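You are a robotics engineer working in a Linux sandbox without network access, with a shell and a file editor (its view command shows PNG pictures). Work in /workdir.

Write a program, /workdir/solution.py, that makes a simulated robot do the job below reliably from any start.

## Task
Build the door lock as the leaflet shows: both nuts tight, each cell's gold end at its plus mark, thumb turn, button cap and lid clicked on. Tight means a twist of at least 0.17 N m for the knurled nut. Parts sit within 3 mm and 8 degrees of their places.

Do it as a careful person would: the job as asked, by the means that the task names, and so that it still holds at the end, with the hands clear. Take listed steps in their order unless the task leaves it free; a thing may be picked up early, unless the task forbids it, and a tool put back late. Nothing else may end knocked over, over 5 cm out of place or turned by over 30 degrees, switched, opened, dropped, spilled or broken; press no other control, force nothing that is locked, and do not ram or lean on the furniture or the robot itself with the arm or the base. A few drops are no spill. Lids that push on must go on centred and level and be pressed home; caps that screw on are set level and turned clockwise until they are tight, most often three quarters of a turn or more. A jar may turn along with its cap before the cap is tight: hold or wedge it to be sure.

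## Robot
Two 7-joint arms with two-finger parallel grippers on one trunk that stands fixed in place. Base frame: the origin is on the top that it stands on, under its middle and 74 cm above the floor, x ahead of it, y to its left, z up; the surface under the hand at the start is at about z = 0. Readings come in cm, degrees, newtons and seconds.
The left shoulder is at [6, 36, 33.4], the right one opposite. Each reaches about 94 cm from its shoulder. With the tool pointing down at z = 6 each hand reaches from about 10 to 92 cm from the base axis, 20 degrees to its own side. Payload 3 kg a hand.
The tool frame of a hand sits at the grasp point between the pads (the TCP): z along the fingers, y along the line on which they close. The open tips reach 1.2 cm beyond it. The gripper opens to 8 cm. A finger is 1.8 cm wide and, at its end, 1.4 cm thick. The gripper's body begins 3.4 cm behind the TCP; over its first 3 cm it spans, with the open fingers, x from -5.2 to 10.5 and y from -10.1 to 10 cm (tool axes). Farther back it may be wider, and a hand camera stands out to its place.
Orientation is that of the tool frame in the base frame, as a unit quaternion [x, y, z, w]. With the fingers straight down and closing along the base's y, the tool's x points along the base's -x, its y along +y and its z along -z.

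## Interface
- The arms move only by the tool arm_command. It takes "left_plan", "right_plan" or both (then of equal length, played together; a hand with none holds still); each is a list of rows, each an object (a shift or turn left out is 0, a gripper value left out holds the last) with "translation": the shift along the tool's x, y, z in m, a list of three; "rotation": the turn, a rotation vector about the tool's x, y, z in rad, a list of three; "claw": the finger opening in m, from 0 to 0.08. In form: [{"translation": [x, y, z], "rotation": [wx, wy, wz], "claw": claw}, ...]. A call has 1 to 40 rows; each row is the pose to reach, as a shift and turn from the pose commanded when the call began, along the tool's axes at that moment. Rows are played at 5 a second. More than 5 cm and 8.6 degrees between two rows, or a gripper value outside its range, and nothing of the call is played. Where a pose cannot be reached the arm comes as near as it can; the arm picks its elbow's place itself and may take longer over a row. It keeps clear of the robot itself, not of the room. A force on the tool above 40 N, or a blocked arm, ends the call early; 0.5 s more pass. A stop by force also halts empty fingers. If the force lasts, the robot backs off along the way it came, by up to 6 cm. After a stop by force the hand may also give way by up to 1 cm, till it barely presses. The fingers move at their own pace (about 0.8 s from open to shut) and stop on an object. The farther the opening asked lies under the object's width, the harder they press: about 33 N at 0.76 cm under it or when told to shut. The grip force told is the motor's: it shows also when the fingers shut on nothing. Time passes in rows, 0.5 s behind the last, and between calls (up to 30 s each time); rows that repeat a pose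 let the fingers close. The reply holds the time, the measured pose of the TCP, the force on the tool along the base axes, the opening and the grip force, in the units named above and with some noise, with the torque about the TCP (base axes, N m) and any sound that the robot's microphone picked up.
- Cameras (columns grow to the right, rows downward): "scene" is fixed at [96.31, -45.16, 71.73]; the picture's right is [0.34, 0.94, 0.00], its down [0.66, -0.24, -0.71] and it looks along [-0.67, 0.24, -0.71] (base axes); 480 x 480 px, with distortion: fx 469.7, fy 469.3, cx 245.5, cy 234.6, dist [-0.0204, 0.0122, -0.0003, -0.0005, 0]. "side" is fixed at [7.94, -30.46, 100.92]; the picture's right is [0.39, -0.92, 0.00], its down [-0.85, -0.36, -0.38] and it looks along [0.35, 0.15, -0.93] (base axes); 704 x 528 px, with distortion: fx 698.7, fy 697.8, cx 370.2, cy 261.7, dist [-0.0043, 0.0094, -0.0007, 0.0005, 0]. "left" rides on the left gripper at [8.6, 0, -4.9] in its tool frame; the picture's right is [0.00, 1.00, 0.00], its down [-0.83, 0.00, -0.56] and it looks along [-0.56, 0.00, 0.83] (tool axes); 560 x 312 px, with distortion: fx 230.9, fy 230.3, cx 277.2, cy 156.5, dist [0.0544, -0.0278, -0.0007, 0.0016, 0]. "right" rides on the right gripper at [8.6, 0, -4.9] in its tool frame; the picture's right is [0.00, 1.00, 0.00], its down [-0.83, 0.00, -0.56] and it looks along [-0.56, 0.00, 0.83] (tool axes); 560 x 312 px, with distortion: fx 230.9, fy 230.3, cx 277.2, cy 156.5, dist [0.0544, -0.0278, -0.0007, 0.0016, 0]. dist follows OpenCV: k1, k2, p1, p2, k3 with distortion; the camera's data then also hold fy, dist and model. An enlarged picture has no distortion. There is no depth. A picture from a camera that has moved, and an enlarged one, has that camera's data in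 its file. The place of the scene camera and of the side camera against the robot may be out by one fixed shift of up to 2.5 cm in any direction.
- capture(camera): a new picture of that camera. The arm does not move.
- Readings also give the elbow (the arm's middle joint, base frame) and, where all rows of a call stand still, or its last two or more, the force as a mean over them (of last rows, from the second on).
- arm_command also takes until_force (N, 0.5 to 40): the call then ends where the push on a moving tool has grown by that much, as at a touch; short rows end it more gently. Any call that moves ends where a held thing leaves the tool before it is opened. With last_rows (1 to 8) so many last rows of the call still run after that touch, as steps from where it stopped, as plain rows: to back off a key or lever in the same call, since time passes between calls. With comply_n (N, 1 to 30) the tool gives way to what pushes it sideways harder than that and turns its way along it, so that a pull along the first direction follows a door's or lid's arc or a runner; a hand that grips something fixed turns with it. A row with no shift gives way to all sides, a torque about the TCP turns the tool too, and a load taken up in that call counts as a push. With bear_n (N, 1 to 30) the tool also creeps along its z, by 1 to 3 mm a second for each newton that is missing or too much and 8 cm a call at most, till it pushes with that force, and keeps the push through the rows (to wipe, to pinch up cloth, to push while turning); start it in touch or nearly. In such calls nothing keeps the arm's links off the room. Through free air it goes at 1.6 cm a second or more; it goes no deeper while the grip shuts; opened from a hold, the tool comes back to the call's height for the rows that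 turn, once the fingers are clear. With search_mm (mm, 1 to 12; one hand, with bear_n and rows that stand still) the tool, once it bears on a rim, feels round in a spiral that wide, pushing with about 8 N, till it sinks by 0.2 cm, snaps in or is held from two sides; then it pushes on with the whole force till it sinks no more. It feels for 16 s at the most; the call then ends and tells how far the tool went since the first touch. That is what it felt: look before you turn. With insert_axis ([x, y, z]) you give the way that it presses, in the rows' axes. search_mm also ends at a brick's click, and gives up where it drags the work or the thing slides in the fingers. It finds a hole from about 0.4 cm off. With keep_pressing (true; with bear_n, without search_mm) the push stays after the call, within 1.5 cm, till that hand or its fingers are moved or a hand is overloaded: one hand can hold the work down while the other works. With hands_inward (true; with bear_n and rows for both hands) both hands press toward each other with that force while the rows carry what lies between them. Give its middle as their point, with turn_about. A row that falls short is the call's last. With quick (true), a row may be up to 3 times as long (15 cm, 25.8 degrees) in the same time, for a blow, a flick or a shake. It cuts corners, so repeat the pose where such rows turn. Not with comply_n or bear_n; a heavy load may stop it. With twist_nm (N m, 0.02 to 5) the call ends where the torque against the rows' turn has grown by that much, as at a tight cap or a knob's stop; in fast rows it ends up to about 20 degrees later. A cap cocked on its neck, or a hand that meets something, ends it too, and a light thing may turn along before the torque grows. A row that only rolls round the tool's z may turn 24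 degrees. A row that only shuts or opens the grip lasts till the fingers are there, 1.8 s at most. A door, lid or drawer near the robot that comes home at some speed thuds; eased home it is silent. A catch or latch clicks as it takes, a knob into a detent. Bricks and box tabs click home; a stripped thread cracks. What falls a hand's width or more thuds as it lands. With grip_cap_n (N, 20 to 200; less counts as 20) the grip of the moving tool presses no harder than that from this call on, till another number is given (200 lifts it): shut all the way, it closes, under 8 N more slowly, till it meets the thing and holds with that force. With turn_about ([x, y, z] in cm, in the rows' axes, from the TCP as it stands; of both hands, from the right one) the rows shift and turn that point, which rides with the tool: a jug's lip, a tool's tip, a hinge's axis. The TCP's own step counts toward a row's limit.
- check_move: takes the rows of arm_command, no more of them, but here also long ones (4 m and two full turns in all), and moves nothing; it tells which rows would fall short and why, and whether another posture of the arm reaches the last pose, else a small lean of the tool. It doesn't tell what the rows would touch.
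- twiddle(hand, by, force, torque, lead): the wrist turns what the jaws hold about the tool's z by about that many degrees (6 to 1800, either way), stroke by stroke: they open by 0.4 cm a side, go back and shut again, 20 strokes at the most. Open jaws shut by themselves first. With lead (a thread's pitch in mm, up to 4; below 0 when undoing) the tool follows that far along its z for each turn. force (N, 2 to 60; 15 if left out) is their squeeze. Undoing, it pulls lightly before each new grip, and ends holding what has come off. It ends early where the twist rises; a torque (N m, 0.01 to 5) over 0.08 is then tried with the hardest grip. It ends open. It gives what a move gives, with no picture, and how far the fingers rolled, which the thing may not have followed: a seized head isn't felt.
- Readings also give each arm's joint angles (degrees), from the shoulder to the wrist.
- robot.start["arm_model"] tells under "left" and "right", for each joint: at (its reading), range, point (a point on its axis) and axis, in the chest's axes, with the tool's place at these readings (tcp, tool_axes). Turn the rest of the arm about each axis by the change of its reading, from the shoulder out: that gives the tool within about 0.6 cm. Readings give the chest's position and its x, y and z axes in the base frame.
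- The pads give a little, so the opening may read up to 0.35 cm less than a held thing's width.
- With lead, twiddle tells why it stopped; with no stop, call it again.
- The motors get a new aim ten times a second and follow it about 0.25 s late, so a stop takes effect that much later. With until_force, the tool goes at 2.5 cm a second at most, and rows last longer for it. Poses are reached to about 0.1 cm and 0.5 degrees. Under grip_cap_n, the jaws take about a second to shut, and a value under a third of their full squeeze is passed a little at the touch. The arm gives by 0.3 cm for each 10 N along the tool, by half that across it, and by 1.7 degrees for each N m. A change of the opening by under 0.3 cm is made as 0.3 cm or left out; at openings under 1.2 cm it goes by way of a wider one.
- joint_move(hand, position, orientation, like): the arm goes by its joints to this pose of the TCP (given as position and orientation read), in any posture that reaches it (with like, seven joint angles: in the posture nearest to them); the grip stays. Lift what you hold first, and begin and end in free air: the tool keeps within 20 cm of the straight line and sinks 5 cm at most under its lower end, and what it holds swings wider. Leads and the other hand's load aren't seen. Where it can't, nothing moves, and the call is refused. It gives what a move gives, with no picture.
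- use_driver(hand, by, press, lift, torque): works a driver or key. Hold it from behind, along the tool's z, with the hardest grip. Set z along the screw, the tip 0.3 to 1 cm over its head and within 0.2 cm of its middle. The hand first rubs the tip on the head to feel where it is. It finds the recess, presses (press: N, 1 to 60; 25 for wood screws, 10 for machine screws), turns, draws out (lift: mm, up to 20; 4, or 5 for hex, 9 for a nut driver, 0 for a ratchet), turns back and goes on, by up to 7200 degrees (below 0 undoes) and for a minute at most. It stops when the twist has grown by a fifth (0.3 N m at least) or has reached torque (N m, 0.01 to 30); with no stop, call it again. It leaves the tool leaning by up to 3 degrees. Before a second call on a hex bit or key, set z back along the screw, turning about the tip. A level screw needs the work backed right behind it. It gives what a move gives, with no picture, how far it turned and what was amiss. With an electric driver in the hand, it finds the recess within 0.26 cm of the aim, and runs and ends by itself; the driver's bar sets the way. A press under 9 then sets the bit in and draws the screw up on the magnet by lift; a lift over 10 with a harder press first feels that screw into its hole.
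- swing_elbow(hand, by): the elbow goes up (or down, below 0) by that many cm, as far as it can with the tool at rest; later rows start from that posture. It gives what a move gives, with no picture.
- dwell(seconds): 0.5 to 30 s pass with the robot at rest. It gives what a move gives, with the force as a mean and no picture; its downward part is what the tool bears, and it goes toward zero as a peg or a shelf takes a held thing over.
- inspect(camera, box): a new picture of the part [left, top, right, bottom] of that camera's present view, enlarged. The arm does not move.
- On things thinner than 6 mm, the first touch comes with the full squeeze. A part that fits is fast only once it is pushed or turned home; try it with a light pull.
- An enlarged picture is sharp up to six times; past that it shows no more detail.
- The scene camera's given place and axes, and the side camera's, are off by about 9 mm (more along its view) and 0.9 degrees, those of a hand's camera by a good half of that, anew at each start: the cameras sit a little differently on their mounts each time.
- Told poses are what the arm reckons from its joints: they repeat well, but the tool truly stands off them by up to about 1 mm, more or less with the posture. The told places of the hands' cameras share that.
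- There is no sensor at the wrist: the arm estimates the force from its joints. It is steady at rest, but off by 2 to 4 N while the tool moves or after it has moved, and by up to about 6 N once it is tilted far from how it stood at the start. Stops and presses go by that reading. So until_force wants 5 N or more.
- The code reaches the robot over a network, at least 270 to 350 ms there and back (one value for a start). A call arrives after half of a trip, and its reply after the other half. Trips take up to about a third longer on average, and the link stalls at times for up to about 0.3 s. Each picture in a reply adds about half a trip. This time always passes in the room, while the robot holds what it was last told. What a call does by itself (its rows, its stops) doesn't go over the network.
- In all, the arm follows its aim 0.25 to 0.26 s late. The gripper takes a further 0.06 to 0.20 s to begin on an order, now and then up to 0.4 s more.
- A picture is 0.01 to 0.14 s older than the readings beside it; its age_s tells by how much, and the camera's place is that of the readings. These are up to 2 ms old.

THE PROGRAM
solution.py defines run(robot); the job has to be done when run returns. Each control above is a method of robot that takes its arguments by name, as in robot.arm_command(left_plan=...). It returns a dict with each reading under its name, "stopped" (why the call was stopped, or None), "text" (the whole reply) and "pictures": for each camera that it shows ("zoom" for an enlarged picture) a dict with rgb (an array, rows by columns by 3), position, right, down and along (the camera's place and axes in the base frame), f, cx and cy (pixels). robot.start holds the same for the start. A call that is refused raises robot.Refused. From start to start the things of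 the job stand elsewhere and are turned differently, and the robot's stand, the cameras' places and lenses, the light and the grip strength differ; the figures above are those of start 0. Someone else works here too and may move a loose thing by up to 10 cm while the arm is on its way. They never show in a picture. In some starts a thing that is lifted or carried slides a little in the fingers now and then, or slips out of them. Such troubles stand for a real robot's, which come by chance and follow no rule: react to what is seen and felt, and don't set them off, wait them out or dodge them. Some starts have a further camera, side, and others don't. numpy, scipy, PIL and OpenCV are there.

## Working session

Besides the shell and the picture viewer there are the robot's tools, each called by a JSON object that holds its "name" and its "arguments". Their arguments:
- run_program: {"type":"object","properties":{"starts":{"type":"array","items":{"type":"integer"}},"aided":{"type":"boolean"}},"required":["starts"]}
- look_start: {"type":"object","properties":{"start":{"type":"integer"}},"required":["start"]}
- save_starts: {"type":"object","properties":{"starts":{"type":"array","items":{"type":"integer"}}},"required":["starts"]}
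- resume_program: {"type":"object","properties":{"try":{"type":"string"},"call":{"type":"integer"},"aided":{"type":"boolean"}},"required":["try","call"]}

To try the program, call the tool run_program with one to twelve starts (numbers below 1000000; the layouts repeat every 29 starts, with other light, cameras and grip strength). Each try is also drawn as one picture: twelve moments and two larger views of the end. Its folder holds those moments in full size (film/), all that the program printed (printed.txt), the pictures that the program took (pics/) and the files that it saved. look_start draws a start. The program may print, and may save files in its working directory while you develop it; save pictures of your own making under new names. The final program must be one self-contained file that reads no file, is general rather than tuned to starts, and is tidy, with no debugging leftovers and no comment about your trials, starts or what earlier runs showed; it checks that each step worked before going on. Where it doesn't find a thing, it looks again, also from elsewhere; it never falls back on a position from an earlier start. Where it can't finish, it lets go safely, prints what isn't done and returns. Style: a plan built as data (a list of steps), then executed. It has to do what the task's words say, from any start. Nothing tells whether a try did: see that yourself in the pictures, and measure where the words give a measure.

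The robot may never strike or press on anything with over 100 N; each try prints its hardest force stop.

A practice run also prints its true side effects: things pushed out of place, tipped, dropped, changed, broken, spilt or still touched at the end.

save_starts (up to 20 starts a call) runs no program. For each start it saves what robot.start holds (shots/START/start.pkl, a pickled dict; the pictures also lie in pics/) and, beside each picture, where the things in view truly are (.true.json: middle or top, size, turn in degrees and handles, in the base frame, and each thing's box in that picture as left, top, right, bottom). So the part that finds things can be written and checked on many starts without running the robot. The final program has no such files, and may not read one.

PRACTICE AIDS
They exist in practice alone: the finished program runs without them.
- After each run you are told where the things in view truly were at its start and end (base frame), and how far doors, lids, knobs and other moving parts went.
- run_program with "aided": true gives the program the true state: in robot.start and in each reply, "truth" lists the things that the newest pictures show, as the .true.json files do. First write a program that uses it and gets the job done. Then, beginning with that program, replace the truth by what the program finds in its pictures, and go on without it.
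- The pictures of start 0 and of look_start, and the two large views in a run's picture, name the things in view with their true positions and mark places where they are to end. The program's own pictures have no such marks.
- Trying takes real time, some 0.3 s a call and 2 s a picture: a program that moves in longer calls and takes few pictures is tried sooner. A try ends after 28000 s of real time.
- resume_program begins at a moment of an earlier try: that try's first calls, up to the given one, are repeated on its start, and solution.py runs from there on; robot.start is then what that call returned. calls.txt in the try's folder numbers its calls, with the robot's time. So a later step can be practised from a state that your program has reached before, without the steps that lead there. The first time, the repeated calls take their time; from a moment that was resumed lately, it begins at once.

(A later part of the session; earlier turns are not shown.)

```bash
cd /workdir; cat src/a_geom.py src/b_arm.py
```

```text
"""Builds the door lock of the leaflet with two arms and their hand cameras.

Lengths are in cm and angles in degrees unless a name says otherwise. A pose is a 4 x 4 matrix.
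"""
import itertools
from collections import Counter
from contextlib import suppress
from dataclasses import dataclass, replace
from functools import cache, cached_property, partial

import cv2
import numpy as np
from scipy import ndimage
from scipy.spatial import ConvexHull
from scipy.spatial.distance import cdist
from scipy.spatial.transform import Rotation


# ---------------------------------------------------------------- poses

def pose(xyz=(0, 0, 0), yaw=0.0):
    """A shift and a turn about z."""
    c, s = np.cos(np.radians(yaw)), np.sin(np.radians(yaw))
    return np.array([[c, -s, 0, xyz[0]], [s, c, 0, xyz[1]], [0, 0, 1, xyz[2]], [0, 0, 0, 1.0]])


def shift(x=0.0, y=0.0, z=0.0):
    return pose((x, y, z))


def twist(v):
    """The pose given by three shifts and a rotation vector."""
    T = pose(v[:3])
    T[:3, :3] = cv2.Rodrigues(np.radians(np.array(v[3:6], float)))[0]
    return T


def turn(x=0.0, y=0.0, z=0.0):
    return twist([0, 0, 0, x, y, z])


def untwist(T):
    return np.r_[T[:3, 3], Rotation.from_matrix(T[:3, :3]).as_rotvec(degrees=True)]


def inv(T):
    out = np.eye(4)
    out[:3, :3] = T[:3, :3].T
    out[:3, 3] = -T[:3, :3].T @ T[:3, 3]
    return out


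def apply(T, points):
    return np.asarray(points, float) @ T[:3, :3].T + T[:3, 3]


def yaw_of(T):
    return np.degrees(np.arctan2(T[1, 0], T[0, 0]))


def tilt_of(T):
    return np.degrees(np.arccos(np.clip(T[2, 2], -1, 1)))


def wrap(angle, period=360.0):
    return (angle + period / 2) % period - period / 2


def norm(v, axis=-1):
    return np.sqrt(np.sum(np.square(v), axis=axis))


# ---------------------------------------------------------------- shapes

class Solid:
    """A convex piece of one colour. A flat one is a mark on a face that looks along `facing`.

    The outline of a piece that is not `sharp` does not show as a clean edge.
    """

    def __init__(self, points, colour, facing=None, sharp=True):
        self.points = np.array(points, float)
        self.colour, self.sharp = colour, sharp
        self.facing = None if facing is None else np.array(facing, float)
        self._planes = None

    @property
    def planes(self):
        if self._planes is None:
            self._planes = np.unique(ConvexHull(self.points).equations.round(5), axis=0)
        return self._planes

    def moved(self, T):
        facing = None if self.facing is None else T[:3, :3] @ self.facing
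        out = Solid(apply(T, self.points), self.colour, facing, self.sharp)
        if facing is None:
            out._planes = self.planes @ inv(T)
        return out

    def skin(self, spacing):
        """Points on the surface, about `spacing` apart."""
        found = []
        for a, b, c in self.points[ConvexHull(self.points).simplices]:
            n = int(max(norm(b - a), norm(c - a)) / spacing * 1.5) + 1
            u, v = np.nonzero(np.add.outer(np.arange(n + 1), np.arange(n + 1)) <= n)
            found.append(a + np.outer(u / n, b - a) + np.outer(v / n, c - a))
        found = np.vstack(found)
        found = found[np.argsort(-norm(found - self.points.mean(0)))]
        return found[np.unique(np.round(found / spacing), axis=0, return_index=True)[1]]


def circle(x, y, z, r, n=28):
    a = np.arange(n) * 2 * np.pi / n
    r = r * (1 + (np.pi / n) ** 2 / 3)
    return np.c_[x + r * np.cos(a), y + r * np.sin(a), np.full(n, z, float)]


def block(x, y, z, colour, bevel=0.0):
    """A box between the limits x, y and z, with its edges rounded by `bevel`."""
    inner = np.array(list(itertools.product(*[(lo + bevel, hi - bevel) for lo, hi in (x, y, z)])))
    if not bevel:
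        return Solid(inner, colour)
    out = np.sign(inner - inner.mean(0))
    ways = np.array([w for w in itertools.product((0, 1), repeat=3) if any(w)], float)
    ways /= norm(ways)[:, None]
    return Solid((inner[:, None] + bevel * out[:, None] * ways).reshape(-1, 3), colour)


def rod(x, y, z, r, colour, bevel=0.0):
    """An upright cylinder between the heights z, with its top edge cut by `bevel`."""
    rings = [circle(x, y, z[0], r), circle(x, y, z[1] - bevel, r)]
    return Solid(np.vstack(rings + ([circle(x, y, z[1], r - bevel)] if bevel else [])), colour)


def disc(x, y, z, r, colour):
    return Solid(circle(x, y, z, r), colour, (0, 0, 1))


def patch(x, y, z, colour, sharp=True):
    return Solid([(u, v, z) for u in x for v in y], colour, (0, 0, 1), sharp)


def placed(solids, T):
    return [s.moved(T) for s in solids]


def depth_in(points, solids):
    """How deep each point lies in any of the solids; below 0 outside."""
    return np.max([np.full(len(points), -np.inf)] + [-(points @ s.planes[:, :3].T + s.planes[:, 3]).max(1)
                                                     for s in solids if s.facing is None], axis=0)


def blocked(eye, points, solids):
    """Which of the points are hidden from the eye by any of the solids."""
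    rays = points - eye
    lengths = norm(rays)
    hidden = np.zeros(len(points), bool)
    for s in solids:
        if s.facing is not None:
            continue
        middle = s.points.mean(0) - eye
        reach = np.max(norm(s.points - eye - middle))
        near = np.flatnonzero((middle @ middle - (rays @ middle / lengths) ** 2 < reach ** 2) & ~hidden)
        if len(near):
            rate = rays[near] @ s.planes[:, :3].T
            gap = -(s.planes[:, :3] @ eye + s.planes[:, 3] + 0.008)
            t = gap / np.where(np.abs(rate) < 1e-9, 1e-9, rate)
            enter = np.where(rate < -1e-9, t, 0).max(1)
            hidden[near] = enter < np.where(rate < -1e-9, 1, t).min(1).clip(None, 1)
    return hidden


# ---------------------------------------------------------------- pictures

class Picture:
    """A picture with the model of its camera. `at` is the camera's pose: x right, y down, z ahead.

    A hand's picture also knows the pose of the tool.
    """

    def __init__(self, data):
        self.rgb = data['rgb']
        self.height, self.width = self.rgb.shape[:2]
        self.focal = np.array([data['f'], data.get('fy', data['f'])], float)
        self.centre = np.array([data['cx'], data['cy']], float)
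        self.dist = np.array(data.get('dist', np.zeros(5)), float)
        self.told = pose(data['position'])
        axes = np.column_stack([data['right'], data['down'], data['along']])
        self.told[:3, :3] = Rotation.from_matrix(axes).as_matrix()
        self.at, self.tool = self.told, None
        self.shades = {}
        self.known = np.zeros((self.height, self.width), np.float32)

    @cached_property
    def light(self):
        """The picture in linear light, in which blur leaves an edge in its place."""
        return cv2.GaussianBlur((self.rgb.astype(np.float32) / 255) ** 2.2, (0, 0), 0.7)

    def pixels(self, local):
        """Where points in the camera's own frame show."""
        xy = local[..., :2] / np.maximum(local[..., 2:], 1e-2)
        if self.dist.any():
            k1, k2, p1, p2, _ = self.dist
            x, y = xy[..., 0].clip(-3, 3), xy[..., 1].clip(-3, 3)
            r2 = np.minimum(x * x + y * y, 2.3)
            gain = 1 + k1 * r2 + k2 * r2 * r2
            xy = np.stack([x * gain + 2 * p1 * x * y + p2 * (r2 + 2 * x * x),
                           y * gain + 2 * p2 * x * y + p1 * (r2 + 2 * y * y)], -1)
        return xy * self.focal + self.centre - 0.5

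    def project(self, points):
        return self.pixels(apply(inv(self.at), points))

    def inside(self, uv, border=0):
        return np.all((uv >= border) & (uv <= [self.width - 1 - border, self.height - 1 - border]), axis=-1)

    def account_for(self, solids):
        """Marks the pixels that these solids cover as `known`."""
        for solid in solids:
            local = apply(inv(self.at), solid.points)
            if local[:, 2].min() > 1:
                cv2.fillConvexPoly(self.known, cv2.convexHull(np.rint(self.pixels(local)).astype(np.int32)), 1)

    def on_level(self, uv, z):
        """The points at height z that show at these pixels."""
        K = np.array([[self.focal[0], 0, self.centre[0] - 0.5], [0, self.focal[1], self.centre[1] - 0.5], [0, 0, 1]])
        xy = cv2.undistortPoints(np.array(uv, float).reshape(-1, 1, 2), K, self.dist)[:, 0]
        rays = np.c_[xy, np.ones(len(xy))] @ self.at[:3, :3].T
        return self.at[:3, 3] + rays * ((z - self.at[2, 3]) / np.minimum(rays[:, 2], -1e-3))[:, None]


def tone(light):
    """Brightness with the dark tones spread, for judging contrast."""
    return np.sqrt(255 * light ** (1 / 2.2) + 12)


def sample(image, uv):
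    return cv2.remap(image, uv[..., 0].astype(np.float32), uv[..., 1].astype(np.float32), cv2.INTER_LINEAR,
                     borderMode=cv2.BORDER_REPLICATE)


# ---------------------------------------------------------------- the arms
# Joint angles are kept in the right arm's sense; the left arm reads its roll joints the other way.

HANDS = ('left', 'right')
OTHER = {'left': 'right', 'right': 'left'}
SHOULDER = {'left': np.array([6.0, 36.0, 33.4]), 'right': np.array([6.0, -36.0, 33.4])}
SENSE = {'left': np.array([-1, 1, -1, 1, -1, 1, -1.0]), 'right': np.ones(7)}
MIRROR = {'left': np.array([1, -1, 1.0]), 'right': np.ones(3)}
JOINT_RANGE = np.array([[-164, 164], [-99, 99], [-164, 164], [6, 174], [-164, 164], [-33, 179], [-209, 119.0]])
LIMITS = {h: np.sort(JOINT_RANGE * SENSE[h][:, None], axis=1) for h in HANDS}
LINKS = np.array([[0, 0, 0], [0, 0, 0], [0, 0, 31.6], [8.25, 0, 0], [-8.25, 0, 38.4], [0, 0, 0], [-8.8, 0, 0]])
AXES = (2, 1, 2, 1, 2, 1, 2)
TOOL_LENGTH = 20.7
POINTING_DOWN = turn(y=180)
MOUNT = shift(8.6, 0, -4.9) @ turn(y=-34.2) @ turn(z=90)
TIP = 1.2
EMPTY_HAND = 4.0
CLEAR_HEIGHT = 14.0

# Spheres (x, y, z, radius) that cover each link in its own frame; the last list is in the tool frame.
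LINK_SPHERES = [
    [(0, -7.3, 0, 5.8), (0, -3, 0, 5.8), (0, -4, -7, 5.6), (0, -1, -12.5, 5.6), (0, 0, -17, 5.8)],
    [(0, 7.3, 0, 5.8), (0, 3, 0, 5.8), (0, 4, 7, 5.6), (0, 1, 12.5, 5.6), (0, 0, 17, 5.8)],
    [(0, 0, -10, 5.8), (3, 2, -4.5, 5.8), (8.25, 6, 0, 5.5), (8.25, 2, 0, 5.7)],
    [(0, -2, 0, 5.7), (0, -6, 0, 5.5), (-5.2, -2, 4.5, 5.8), (-8.25, 0, 10, 5.8)],
    [(0, 0, -23, 5.8), (0, 3, -18.5, 5.3), (0, 6.5, -14, 3.8), (0, 8.3, -10, 3.5), (0, 9.3, -6, 3.7),
     (0, 8.3, 0, 5), (0, 4.5, 0, 5.2)],
    [(0, -0.8, 0, 5.2), (-4.5, 0, -0.5, 5.2), (-8.8, 0, -4, 5), (-8.8, 0, 1, 5)],
    [(0, 0, -13, 5.1), (0, -6, -12.3, 3.4), (0, 0, -7, 3.5), (0, 4, -6.7, 3.3), (0, -4, -6.7, 3.3),
     (0, 7.2, -6.3, 3.1), (0, -7.2, -6.3, 3.1), (0, 7.2, -9.5, 3.1), (0, -7.2, -9.5, 3.1),
     (-3, 0, -6, 2.3), (-3, 0, -9, 2.3), (5.3, 0, -8, 1.5), (8.5, 0, -5.9, 2.3)],
]
SPHERE_LINK = np.concatenate([[k] * len(s) for k, s in enumerate(LINK_SPHERES)])
SPHERES = np.vstack(LINK_SPHERES)
SPHERES[SPHERE_LINK == 6, 2] += TOOL_LENGTH
FOOT_SPHERES = np.array([(0, 0, 10, 5.9), (0.3, 0, 3, 7.2), (-6, 0, 5, 7.5), (-3, 5, -1, 5), (-3, -5, -1, 5),
                         (-10.5, 4.5, 0, 5.8), (-10.5, -4.5, 0, 5.8)])
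# The robot keeps a margin between its arms, and stays out of a cylinder (radius, height) round each foot.
OWN_MARGIN = 2.2
FOOT_ZONE = (10.1, 13.9)
MAST_SPHERES = np.array([(0, 0, 2.5, 5.6), (3, 0, 9.5, 4.4), (-2, 0, 9.5, 4.4), (-7, 0, 9.5, 4.4)]
                        + [(0.23 * (12 - z), 0, z, 2.8) for z in np.arange(14, 76, 3.5)] + [(-17, 0, 85, 13)])
STAND_SPHERES = np.vstack([MAST_SPHERES] + [FOOT_SPHERES + [*SHOULDER[h][:2], 0, 0] for h in HANDS])


def rotations(axis, angles):
    """Rotation matrices about y (axis 1) or z (axis 2)."""
    c, s = np.cos(np.radians(angles)), np.sin(np.radians(angles))
    R = np.zeros(np.shape(angles) + (3, 3))
    i, j = (2, 0) if axis == 1 else (0, 1)
    R[..., axis, axis], R[..., i, i], R[..., j, j], R[..., j, i], R[..., i, j] = 1, c, c, s, -s
    return R


def link_frames(hand, q):
    """Axes (n, 7, 3, 3) and origins (n, 7, 3) of the links for postures q (n, 7)."""
    R, p = np.eye(3), np.tile(SHOULDER[hand], (len(q), 1))
    axes, origins = [], []
    for k in range(7):
        p = p + R @ LINKS[k]
        R = R @ rotations(AXES[k], q[:, k])
        axes.append(R)
        origins.append(p)
    return np.stack(axes, 1), np.stack(origins, 1)


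def tool_pose(hand, q):
    R, p = link_frames(hand, np.array([q]))
    T = pose(p[0, 6] + TOOL_LENGTH * R[0, 6, :, 2])
    T[:3, :3] = R[0, 6]
    return T


def tool_points(hand, q):
    R, p = link_frames(hand, q)
    return p[:, 6] + TOOL_LENGTH * R[:, 6, :, 2]


def tool_at(xyz, yaw=0.0, lean=0.0):
    """The tool pointing down, camera behind it as seen along `yaw`, tips leant toward the camera's side."""
    return pose(xyz, yaw) @ POINTING_DOWN @ turn(y=lean)


def postures(hand, T, step=4.0):
    """All postures that give this tool pose, for rolls of the last joint `step` apart."""
    q7 = np.tile(np.arange(*LIMITS[hand][6], step), 2)
    branch = np.repeat([1, -1], len(q7) // 2)
    R6 = T[:3, :3] @ rotations(2, -q7)
    back = SHOULDER[hand] - (apply(T, [0, 0, -TOOL_LENGTH]) - R6 @ LINKS[6])
    upper, fore = LINKS[2] + LINKS[3], LINKS[4]
    with np.errstate(invalid='ignore'):
        bend = np.arccos((norm(back) ** 2 - upper @ upper - fore @ fore) / (2 * norm(upper) * norm(fore)))
        q4 = np.degrees(bend + np.arctan2(upper[0], upper[2]) - np.arctan2(fore[0], fore[2]))
        v4 = -(rotations(1, -q4) @ upper + fore)
        v6 = np.einsum('nji,nj->ni', R6, back)
        q6 = np.degrees(branch * np.arccos(v4[:, 2] / np.hypot(v6[:, 0], v6[:, 2])) - np.arctan2(v6[:, 0], v6[:, 2]))
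    v5 = np.einsum('nij,nj->ni', rotations(1, q6), v6)
    q5 = np.degrees(np.arctan2(0, v4[:, 0]) - np.arctan2(v5[:, 1], v5[:, 0]))
    R3 = R6 @ rotations(1, -q6) @ rotations(2, -q5) @ rotations(1, -q4)
    q1 = np.degrees(np.arctan2(R3[:, 1, 2], R3[:, 0, 2]))
    q2 = np.degrees(np.arccos(R3[:, 2, 2].clip(-1, 1)))
    q3 = np.degrees(np.arctan2(R3[:, 2, 1], -R3[:, 2, 0]))
    q = np.vstack([np.c_[wrap(np.c_[q1 + flip, sign * q2, q3 + flip, q4, q5, q6]), q7]
                   for sign, flip in ((1, 0), (-1, 180))])
    return q[limit_room(hand, q) > 0]


def limit_room(hand, q):
    return np.minimum(q - LIMITS[hand][:, 0], LIMITS[hand][:, 1] - q).min(-1)


def follow(hand, q, T, steps=4):
    """The postures through which the least joint motion takes the tool straight to T."""
    start = tool_pose(hand, q)
    path = [np.array(q, float)]
    for k in range(1, steps + 1):
        goal, q = between(start, T, k / steps), path[-1].copy()
        for _ in range(3):
            R, p = (a[0] for a in link_frames(hand, q[None]))
            tcp = p[6] + TOOL_LENGTH * R[6, :, 2]
            axes = R[np.arange(7), :, AXES]
            J = np.c_[np.cross(axes, tcp - p), 30 * axes].T
            miss = np.r_[goal[:3, 3] - tcp, 30 * cv2.Rodrigues(goal[:3, :3] @ R[6].T)[0][:, 0]]
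            q += np.degrees(J.T @ np.linalg.solve(J @ J.T + 0.01 * np.eye(6), miss))
        path.append(q)


def between(A, B, share):
    return A @ twist(untwist(inv(A) @ B) * share)


def sphere_centres(hand, q):
    R, p = link_frames(hand, q)
    return np.einsum('nkij,kj->nki', R[:, SPHERE_LINK], SPHERES[:, :3] * MIRROR[hand]) + p[:, SPHERE_LINK]
```

```bash
cd /workdir; cat src/c_motion.py src/f_bench.py src/i_steps.py
```

```text
# ---------------------------------------------------------------- moving clear of things

class Trouble(Exception):
    """A step did not work; the program may try it again."""


class Impasse(Exception):
    """The job cannot be brought any further."""


class Refusal(Trouble):
    """The robot would not do a call."""


class Snag(Trouble):
    """Something is in a hand's way."""


class Shortfall(Snag):
    """An arm cannot go as far as it was sent."""


SELF_PAIRS = np.array([(i, j) for i, j in itertools.combinations(range(len(SPHERES)), 2)
                       if SPHERE_LINK[j] - SPHERE_LINK[i] >= 4
                       or SPHERE_LINK[i] == 4 and SPHERE_LINK[j] == 6 and SPHERES[i, 2] < -5])
GENTLE = 0.6
JOINT_WEIGHT = np.array([1, 1, 1, 1, 0.6, 0.6, 0.35])
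FOLDS = ((-44, 140), (-30, 125), (-35, 105), (-20, 85), (-25, 75))


def folded(way, shoulder, elbow):
    """An arm drawn in toward its own foot, with the tool pointing down."""
    return np.array([way, shoulder, 0, elbow, 0, 180 - shoulder - elbow, 0.0])


class Room:
    """What the links must keep clear of: the robot itself, the table, walls and tall things.

    The robot stops short of itself unasked, so where there is no other way that margin may be cut by `daring`.
    """

    def __init__(self):
        self.walls = np.zeros((0, 4))
        self.tall, self.daring = [], 0.0
        self.posture, self.parked = {}, {}
        self.refused = {hand: [] for hand in HANDS}
        self.random = np.random.default_rng(0)

    def furnish(self, base, stand):
        """Sets the walls behind and beside the work, and a place for each arm to wait that is far from the work."""
        feet = apply(inv(base), list(SHOULDER.values()))[:, 0]
        back = apply(inv(base), stand.points.mean(0))[1] + 4
        self.walls = np.array([(0, -1, 0, back), (1, 0, 0, max(64, 14 - feet.min())),
                               (-1, 0, 0, max(64, 14 + feet.max()))]) @ inv(base)
        self.tall = [stand]
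        places = [*itertools.product(range(-40, 41, 16), range(-20, 21, 10)), *itertools.product((-9, 0, 9), (-4, 4))]
        tools = [base @ tool_at((x, y, 5), yaw) for x, y in places for yaw in range(0, 360, 90)]
        self.parked = {}
        self.parked = {hand: self.waiting_posture(hand, base, tools) for hand in HANDS}

    def waiting_posture(self, hand, base, tools):
        """The folded posture that is least in the way of the other arm at these tool poses, and easy to swing to."""
        theirs = np.vstack([self.choices(OTHER[hand], T)[0][:1] for T in tools])
        if not len(theirs):
            raise Trouble('the work is out of reach')
        centres = sphere_centres(OTHER[hand], theirs).reshape(-1, 3)
        toward = np.degrees(np.arctan2(*(base[:3, 3] - SHOULDER[hand])[1::-1]))

        def cost(q):
            gaps = cdist(centres, sphere_centres(hand, q[None])[0]).reshape(len(theirs), -1).min(1)
            cramped = max(0, 3 - self.clearance(hand, np.linspace(np.r_[toward, q[1:]], q, 16), {}).min())
            overhead = max(0, 55 - norm((tool_pose(hand, q) - base)[:2, 3]))
            return abs(q[0] - toward) / 30 - q[3] / 25 + 8 * np.clip(26 - gaps, 0, 14).mean() + 3 * cramped + overhead / 6

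        return min((folded(way, *bend) for way in range(-150, 151, 15) for bend in FOLDS), key=cost)

    def clearance(self, hand, q, others, load=0.0):
        """The least gap of each posture, with the other arm as in `others` and a ball of radius `load` in hand."""
        centres, radii, links = sphere_centres(hand, q), SPHERES[:, 3], SPHERE_LINK
        i, j = SELF_PAIRS.T
        own = [norm(centres[:, i] - centres[:, j]) - radii[i] - radii[j] - np.where(links[i] < 2, OWN_MARGIN, -0.5)]
        gaps = [centres[..., 2] - radii + np.where(links < 6, -4.5, 2)]
        for shoulder in SHOULDER.values():
            outer = centres[:, links >= 2]
            beyond = np.stack([norm((outer - shoulder)[..., :2]), outer[..., 2]], -1) - FOOT_ZONE
            own.append(norm(beyond.clip(0)) + beyond.max(-1).clip(None, 0) - radii[links >= 2])
        if load:
            centres = np.concatenate([centres, tool_points(hand, q)[:, None]], 1)
            radii, links = np.r_[radii, load], np.r_[links, 6]
        fixed = STAND_SPHERES
        if OTHER[hand] in others:
            other = sphere_centres(OTHER[hand], others[OTHER[hand]][None])[0]
            fixed = np.vstack([fixed, np.c_[other, SPHERES[:, 3] + OWN_MARGIN]])
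        outer = links >= 2
        apart = cdist(centres[:, outer].reshape(-1, 3), fixed[:, :3]) - fixed[:, 3]
        own.append(apart.min(1).reshape(len(q), -1) - radii[outer])
        gaps += [centres[:, outer] @ wall[:3] + wall[3] - radii[outer] for wall in self.walls]
        gaps += [(centres @ s.planes[:, :3].T + s.planes[:, 3]).max(-1) - radii for s in self.tall]
        return np.minimum(np.hstack(own).min(1) + self.daring, np.hstack(gaps).min(1))

    def hides(self, eye, points, hand=None):
        """Which points the robot hides from an eye, not counting the hand that carries the eye."""
        balls = np.vstack([STAND_SPHERES] + [np.c_[sphere_centres(h, self.posture[h][None])[0], SPHERES[:, 3]]
                                             [(SPHERE_LINK < 6) | (h != hand)] for h in HANDS])
        rays, centres = points - eye, balls[:, :3] - eye
        share = (rays @ centres.T / norm(rays)[:, None] ** 2).clip(0, 1)
        return (norm(share[..., None] * rays[:, None] - centres) < balls[:, 3]).any(1)

    def strain(self, hand, q):
        """How awkward each posture is, or how like one that the robot refused; infinite where it is not free."""
        spare, gap = limit_room(hand, q), self.clearance(hand, q, self.parked)
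        cost = ((q[:, 2] / 50) ** 2 + (q[:, 4] / 60) ** 2 + 25 / spare.clip(1) + 6 / gap.clip(0.5, 8)
                + (np.minimum(q[:, 3] - 60, 0) / 15) ** 2
                + sum(8 * np.exp(-(norm((q - refused)[:, :6]) / 40) ** 2) for refused in self.refused[hand]))
        return np.where((spare > 7) & (gap > 0.7), cost, np.inf)

    def choices(self, hand, T):
        """Free postures for a tool pose with their costs, the most comfortable first."""
        q = postures(hand, T)
        q = q[(limit_room(hand, q) > 13) & (np.abs(q[:, 2]) < 100) & (np.abs(q[:, 4]) < 120) & (q[:, 3] > 35)]
        cost = self.strain(hand, q) if len(q) else np.zeros(0)
        order = np.argsort(cost)[:np.isfinite(cost).sum()]
        return q[order], cost[order]

    def route(self, hand, start, goal, load):
        """Postures through which straight joint moves lead to the goal, well above the work."""
        ends = np.array([start, goal])
        at_ends = self.clearance(hand, ends, self.posture, load) - 0.3
        floor = min(CLEAR_HEIGHT + 2, tool_points(hand, ends)[:, 2].min()) - 1.5

        def free(a, b):
            q = np.linspace(a, b, 2 + int(np.abs(JOINT_WEIGHT * (b - a)).max() / 2))
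            level = link_frames(hand, q)[0][:, 6, 2, 2].max() < -0.2
            need = (at_ends + (cdist(q * JOINT_WEIGHT, ends * JOINT_WEIGHT) - 15).clip(0) / 15).min(1).clip(None, 2.5)
            return (level and tool_points(hand, q)[:, 2].min() > floor
                    and np.all(self.clearance(hand, q, self.posture, load) > need))

        if free(start, goal):
            return [goal]
        trees = [[[start]], [[goal]]]
        for attempt in range(2500):
            aim = self.random.normal(start + self.random.random() * (goal - start), (15 + attempt / 25) * JOINT_WEIGHT)
            aim = aim.clip(LIMITS[hand][:, 0] + 14, LIMITS[hand][:, 1] - 14)
            grown = []
            for tree in trees:
                path = min(tree, key=lambda p: norm(JOINT_WEIGHT * (p[-1] - aim)))
                for share in (1.0, 0.3):
                    step = path[-1] + share * (aim - path[-1])
                    if free(path[-1], step):
                        tree.append(path + [step])
                        grown += [tree[-1]] * (share == 1)
                        break
            if len(grown) == 2:
                path, short = grown[0] + grown[1][-2::-1], [start]
                while len(path) > 1:
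                    path = path[next((k for k in range(len(path) - 1, 1, -1) if free(path[0], path[k])), 1):]
                    short.append(path[0])
                return short[1:]
        raise Trouble(f'no free way for the {hand} arm')

    def lowered(self, hand, q, height, load):
        """A posture like this one with the tool down at a height, if that is free."""
        T = tool_pose(hand, q)
        way = follow(hand, q, shift(z=min(0, height - T[2, 3])) @ T)
        free = (limit_room(hand, way) > 13) & (self.clearance(hand, way, self.posture, load) > 2.5)
        return way[max(0, [*free, False].index(False) - 1)]


class Arm:
    """One arm with its hand and camera.

    `load` is how far what it holds stands out from the grasp point, and `overhead` the posture that it last travelled to.
    """

    def __init__(self, name, link, room):
        self.name, self.link, self.room = name, link, room
        self.lens = Picture(link.robot.start['pictures'][name])
        self.mount = np.eye(4)
        self.load = 0.0
        self.aim, self.overhead = self.at, self.q

    def reading(self, key):
        return np.array(self.link.readings[f'{self.name}_{key}'], float)

    @property
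    def at(self):
        T = pose(self.reading('position'))
        T[:3, :3] = Rotation.from_quat(self.reading('orientation')).as_matrix()
        return T

    @property
    def q(self):
        return self.reading('joint angles') * SENSE[self.name]

    @property
    def width(self):
        return float(self.reading('gripper_width'))

    def can_reach(self, goal):
        return self.room.strain(self.name, follow(self.name, self.q, goal)[1:]).max() < np.inf

    def play(self, rows, **options):
        return self.link.call('arm_command', **{f'{self.name}_plan': rows}, **options)

    def path(self, poses, **options):
        """Goes through poses, one a row. With until_force or twist_nm it tells whether it was stopped."""
        moves = [untwist(inv(self.aim) @ T) for T in poses]
        stopped = self.play([{'translation': (move[:3] / 100).tolist(), 'rotation': np.radians(move[3:]).tolist()}
                             for move in moves], **options)['stopped']
        astray = norm(untwist(inv(poses[-1]) @ self.at) / [1, 1, 1, 5, 5, 5]) > 0.7
        self.aim = self.at if stopped or astray else poses[-1]
        if astray and not stopped:
            self.room.refused[self.name].append(self.q)
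            raise Shortfall(f'the {self.name} hand did not get where it was sent')
        if stopped and not options:
            raise Trouble(f'the {self.name} hand was stopped')
        return bool(stopped)

    def line(self, goal, pace=GENTLE, **options):
        """Goes straight, `pace` cm a row."""
        move = untwist(inv(self.aim) @ goal)
        count = int(np.clip(np.ceil(max(norm(move[:3]) / pace, norm(move[3:]) / 7)), 1, 40))
        return self.path([between(self.aim, goal, k / count) for k in range(1, count + 1)], **options)

    def roll(self, angle):
        """Turns the hand quickly about its own axis."""
        count = int(abs(angle) / 23) + 1
        self.path([self.aim @ turn(z=angle * k / count) for k in range(1, count + 1)])

    def grip(self, opening, **options):
        if self.play([{'claw': float(np.clip(opening, 0, 8)) / 100}], **options)['stopped']:
            self.aim = self.at
        return self.width

    def release(self, opening):
        """Opens the fingers, and wider for as long as they still clamp something."""
        for wider in opening + np.array([0, 0.4, 0.8]):
            if self.grip(wider) < wider - 0.15 or self.reading('grip_force') < 8:
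                break

    def travel(self, goal):
        """Goes by the joints to a posture on a way that is clear, and level if the hand holds something.

        The robot finds its own way past a piece that it refuses.
        """
        corners, pieces = [self.q, *self.room.route(self.name, self.q, goal, self.load or EMPTY_HAND)], []
        for start, end in zip(corners, corners[1:]):
            way = tool_points(self.name, np.linspace(start, end, 9))
            bow = norm(way - np.linspace(way[0], way[-1], 9)).max()
            count = 1 + int(max(np.sqrt(bow / (1.5 if self.load else 5)), np.abs(JOINT_WEIGHT * (end - start)).max() / 70))
            pieces.extend(np.linspace(start, end, count + 1)[1:])
        height = tool_points(self.name, np.array([self.q, goal]))[:, 2].max()
        for q in pieces[:-1]:
            with suppress(Refusal):
                self.swing(self.room.lowered(self.name, q, height, self.load) if self.load else q)
        try:
            self.swing(goal)
        except Refusal:
            self.room.refused[self.name].append(goal)
            raise
        self.overhead = goal

    def swing(self, q):
        T = tool_pose(self.name, q)
        stopped = self.link.call('joint_move', hand=self.name, position=T[:3, 3].tolist(),
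                                 orientation=Rotation.from_matrix(T[:3, :3]).as_quat().tolist(),
                                 like=(q * SENSE[self.name]).tolist())['stopped']
        self.aim = T
        if stopped or norm((self.at - T)[:3, 3]) > 2:
            self.aim = self.at
            raise Trouble(f'the {self.name} arm was stopped on its way')

    def picture(self, box=None):
        if box is None:
            data = self.link.call('capture', camera=self.name)['pictures'][self.name]
        else:
            data = self.link.call('inspect', camera=self.name, box=[int(round(b)) for b in box])['pictures']['zoom']
        picture = Picture(data)
        picture.tool = picture.told @ inv(MOUNT)
        picture.tool[:3, 3] = self.reading('position')
        picture.at = picture.tool @ MOUNT @ self.mount
        return picture

    def close_up(self, points, most=4.0):
        """A picture enlarged to just hold these points."""
        self.lens.at = self.at @ MOUNT @ self.mount
        size = np.array([self.lens.width, self.lens.height])
        uv = self.lens.project(points).clip(0, size)
        half = size / 2 * np.clip(np.max((np.ptp(uv, axis=0) + 16) / size), 1 / most, 1)
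        middle = np.clip((uv.min(0) + uv.max(0)) / 2, half, size - half)
        return self.picture(np.r_[middle - half, middle + half])


class Link:
    """The robot, with its newest readings and the number of clicks that it has heard."""

    def __init__(self, robot, room):
        self.robot, self.room, self.readings, self.clicks = robot, room, {}, 0
        self.note(robot.start)

    def note(self, reply):
        self.readings.update(reply)
        for hand in HANDS:
            self.room.posture[hand] = np.array(self.readings[f'{hand}_joint angles'], float) * SENSE[hand]

    def call(self, control, **arguments):
        try:
            reply = getattr(self.robot, control)(**arguments)
        except self.robot.Refused as refusal:
            raise Refusal(f'{control} was refused: {refusal}') from None
        self.note(reply)
        self.clicks += 'snap' in str(reply.get('heard'))
        return reply


# ---------------------------------------------------------------- what lies where

@dataclass(eq=False)
class Thing:
    """A thing at its level pose. One that has `strayed` from where it first lay may lie in any way."""
    kind: Kind
    at: np.ndarray
    fitted: bool = False
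    strayed: bool = False

    @property
    def fallen(self):
        return self.kind is not self.kind.part

    @property
    def perched(self):
        """Whether it rests on or against another thing, in a way of its own."""
        return self.kind not in self.kind.part.lies

    @property
    def solids(self):
        return placed(self.kind.solids, self.at)

    @property
    def points(self):
        return apply(self.at, self.kind.points)

    @property
    def middle(self):
        return apply(self.at, self.kind.middle)

    @property
    def xy(self):
        return self.at[:2, 3]

    def surround(self, margin):
        """Points that enclose all that the thing may take up, and a margin."""
        points = np.vstack([apply(self.at @ doubt, self.kind.points) for doubt in self.kind.doubts])
        return (points[:, None] + circle(0, 0, 0, margin, 4)).reshape(-1, 3)


class Bench:
    """The things on the table, as last seen, the places from which things have gone, and points on what is `fixed`."""

    def __init__(self, things=()):
        self.things, self.gaps, self.fixed = list(things), [], np.zeros((0, 3))

    def forget(self, thing):
        self.things.remove(thing)
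        self.gaps.append(thing.xy)

    def first(self, kind):
        return next((t for t in self.things if t.kind is kind), None)

    def loose(self, kind):
        return [t for t in self.things if t.kind.part is kind and not t.fitted]

    def lacks(self, kind):
        return PARTS.get(kind, 1) - sum(t.kind.part is kind for t in self.things)

    def has_room(self, thing):
        """Whether a thing could lie there without being inside another; a cell may lie on the rack."""
        top = apply(thing.at, np.vstack(list(probes(thing.kind)[0].values()))) * [1, 1, 0]
        others = [t for t in self.near(thing.xy, thing.kind.radius, [thing]) if {t.kind, thing.kind} != {CELL, RACK}]
        return not others or blocked(np.array([*thing.xy, 999]), top, [s for t in others for s in t.solids]).mean() < 0.2

    def clearance(self, thing):
        """The gap between a thing and the others, as seen from above."""
        return cdist(thing.points[:, :2], self.skin(thing.xy, thing.kind.radius + 3, [thing])[:, :2]).min(initial=3)

    def ground(self, thing):
        """The height at which a loose thing lies: on the table, or a cell on the rack."""
        rack = self.first(RACK)
        on_rack = rack and thing.kind is CELL and np.all(np.abs(apply(inv(rack.at), thing.at[:3, 3])[:2]) < (7.4, 1.2))
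        return 0.5 if on_rack else 0.0

    def stray(self, kind, at):
        """The thing that is seen at this pose: one that lies level on the table, or else one that is perched."""
        level = Thing(kind, pose(at[:3, 3], yaw_of(at)), strayed=True)
        if tilt_of(at) < 7 and abs(at[2, 3] - self.ground(level)) < 0.35:
            return level
        perched = kind.part.perched(at @ kind.rest)
        return Thing(perched, at @ kind.rest @ inv(perched.rest), strayed=True)

    def near(self, xy, reach, without=()):
        return [t for t in self.things if t not in without and norm(t.xy - xy[:2]) < reach + t.kind.radius]

    def solids(self, xy, reach, without=()):
        return [s for t in self.near(xy, reach, without) for s in t.solids]

    def skin(self, xy, reach, without=()):
        fixed = self.fixed[norm(self.fixed[:, :2] - xy[:2]) < reach]
        return np.vstack([fixed, *(apply(t.at, t.kind.skin) for t in self.near(xy, reach, without))])


# ---------------------------------------------------------------- the leaflet's steps

@dataclass(eq=False)
class Step:
    """A part and its seat in the base's frame.

    The part meets its guides `entry` above the seat and is let go `stop` above it. `finish` is what makes it fast,
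    and `spots` are the places along its y at which it is pressed, one after the other.
    """
    kind: Kind
    seat: np.ndarray
    entry: float
    finish: str = ''
    stop: float = 0.0
    spots: tuple = (0.0,)

    @property
    def slack(self):
        """How far short the part may stop and still be in its guides; a cell rests on its springs."""
        return 0.35 if self.finish == 'press' else min(0.3, 0.45 * (self.entry - self.stop))

    @property
    def sink(self):
        """How far the part goes down on a thread."""
        return self.stop if self.finish == 'screw' else 0.0


COVER_SEAT = shift(4.3, 0, DECK)
COVER_TOP = DECK + 3.4


def leaflet_steps(plus_ends):
    """The plan, for a holder with its plus marks at these ends (1 or -1 along y).

    A cell is pressed down at its plus end first, so that the nub does not catch on the holder's wall.
    """
    return [*(Step(CELL, pose((x, 0, DECK), 90 - 90 * end), 1.0, 'press', 0.65, (2.9, -2.9)) for x, end in zip(SLOTS, plus_ends)),
            Step(BUZZER, shift(*RING, DECK), 0.4),
            Step(BOLT, shift(BOLT_PIN[0] + 2.14, BOLT_PIN[1], DECK), 1.05),
            Step(BOARD, shift(1.3, -3.22, 2.2), 0.75),
            Step(MOTOR, shift(*CRADLE, DECK), 0.4),
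            Step(LARGE_GEAR, shift(*SPINDLE, 2.2), 4.55),
            Step(SMALL_GEAR, shift(*POST, 2.2), 1.75),
            Step(COVER, COVER_SEAT, 5.1),
            *(Step(NUT, shift(*stud, COVER_TOP), 0.9, 'screw', 0.6) for stud in STUDS),
            Step(CAP, COVER_SEAT @ shift(*STEM, 3.4), 0.65, 'click'),
            Step(TURN, shift(*SPINDLE, DECK + 4.6), 0.5, 'click'),
            Step(LID, shift(-6.3, 0, DECK), 3.4, 'click')]
```

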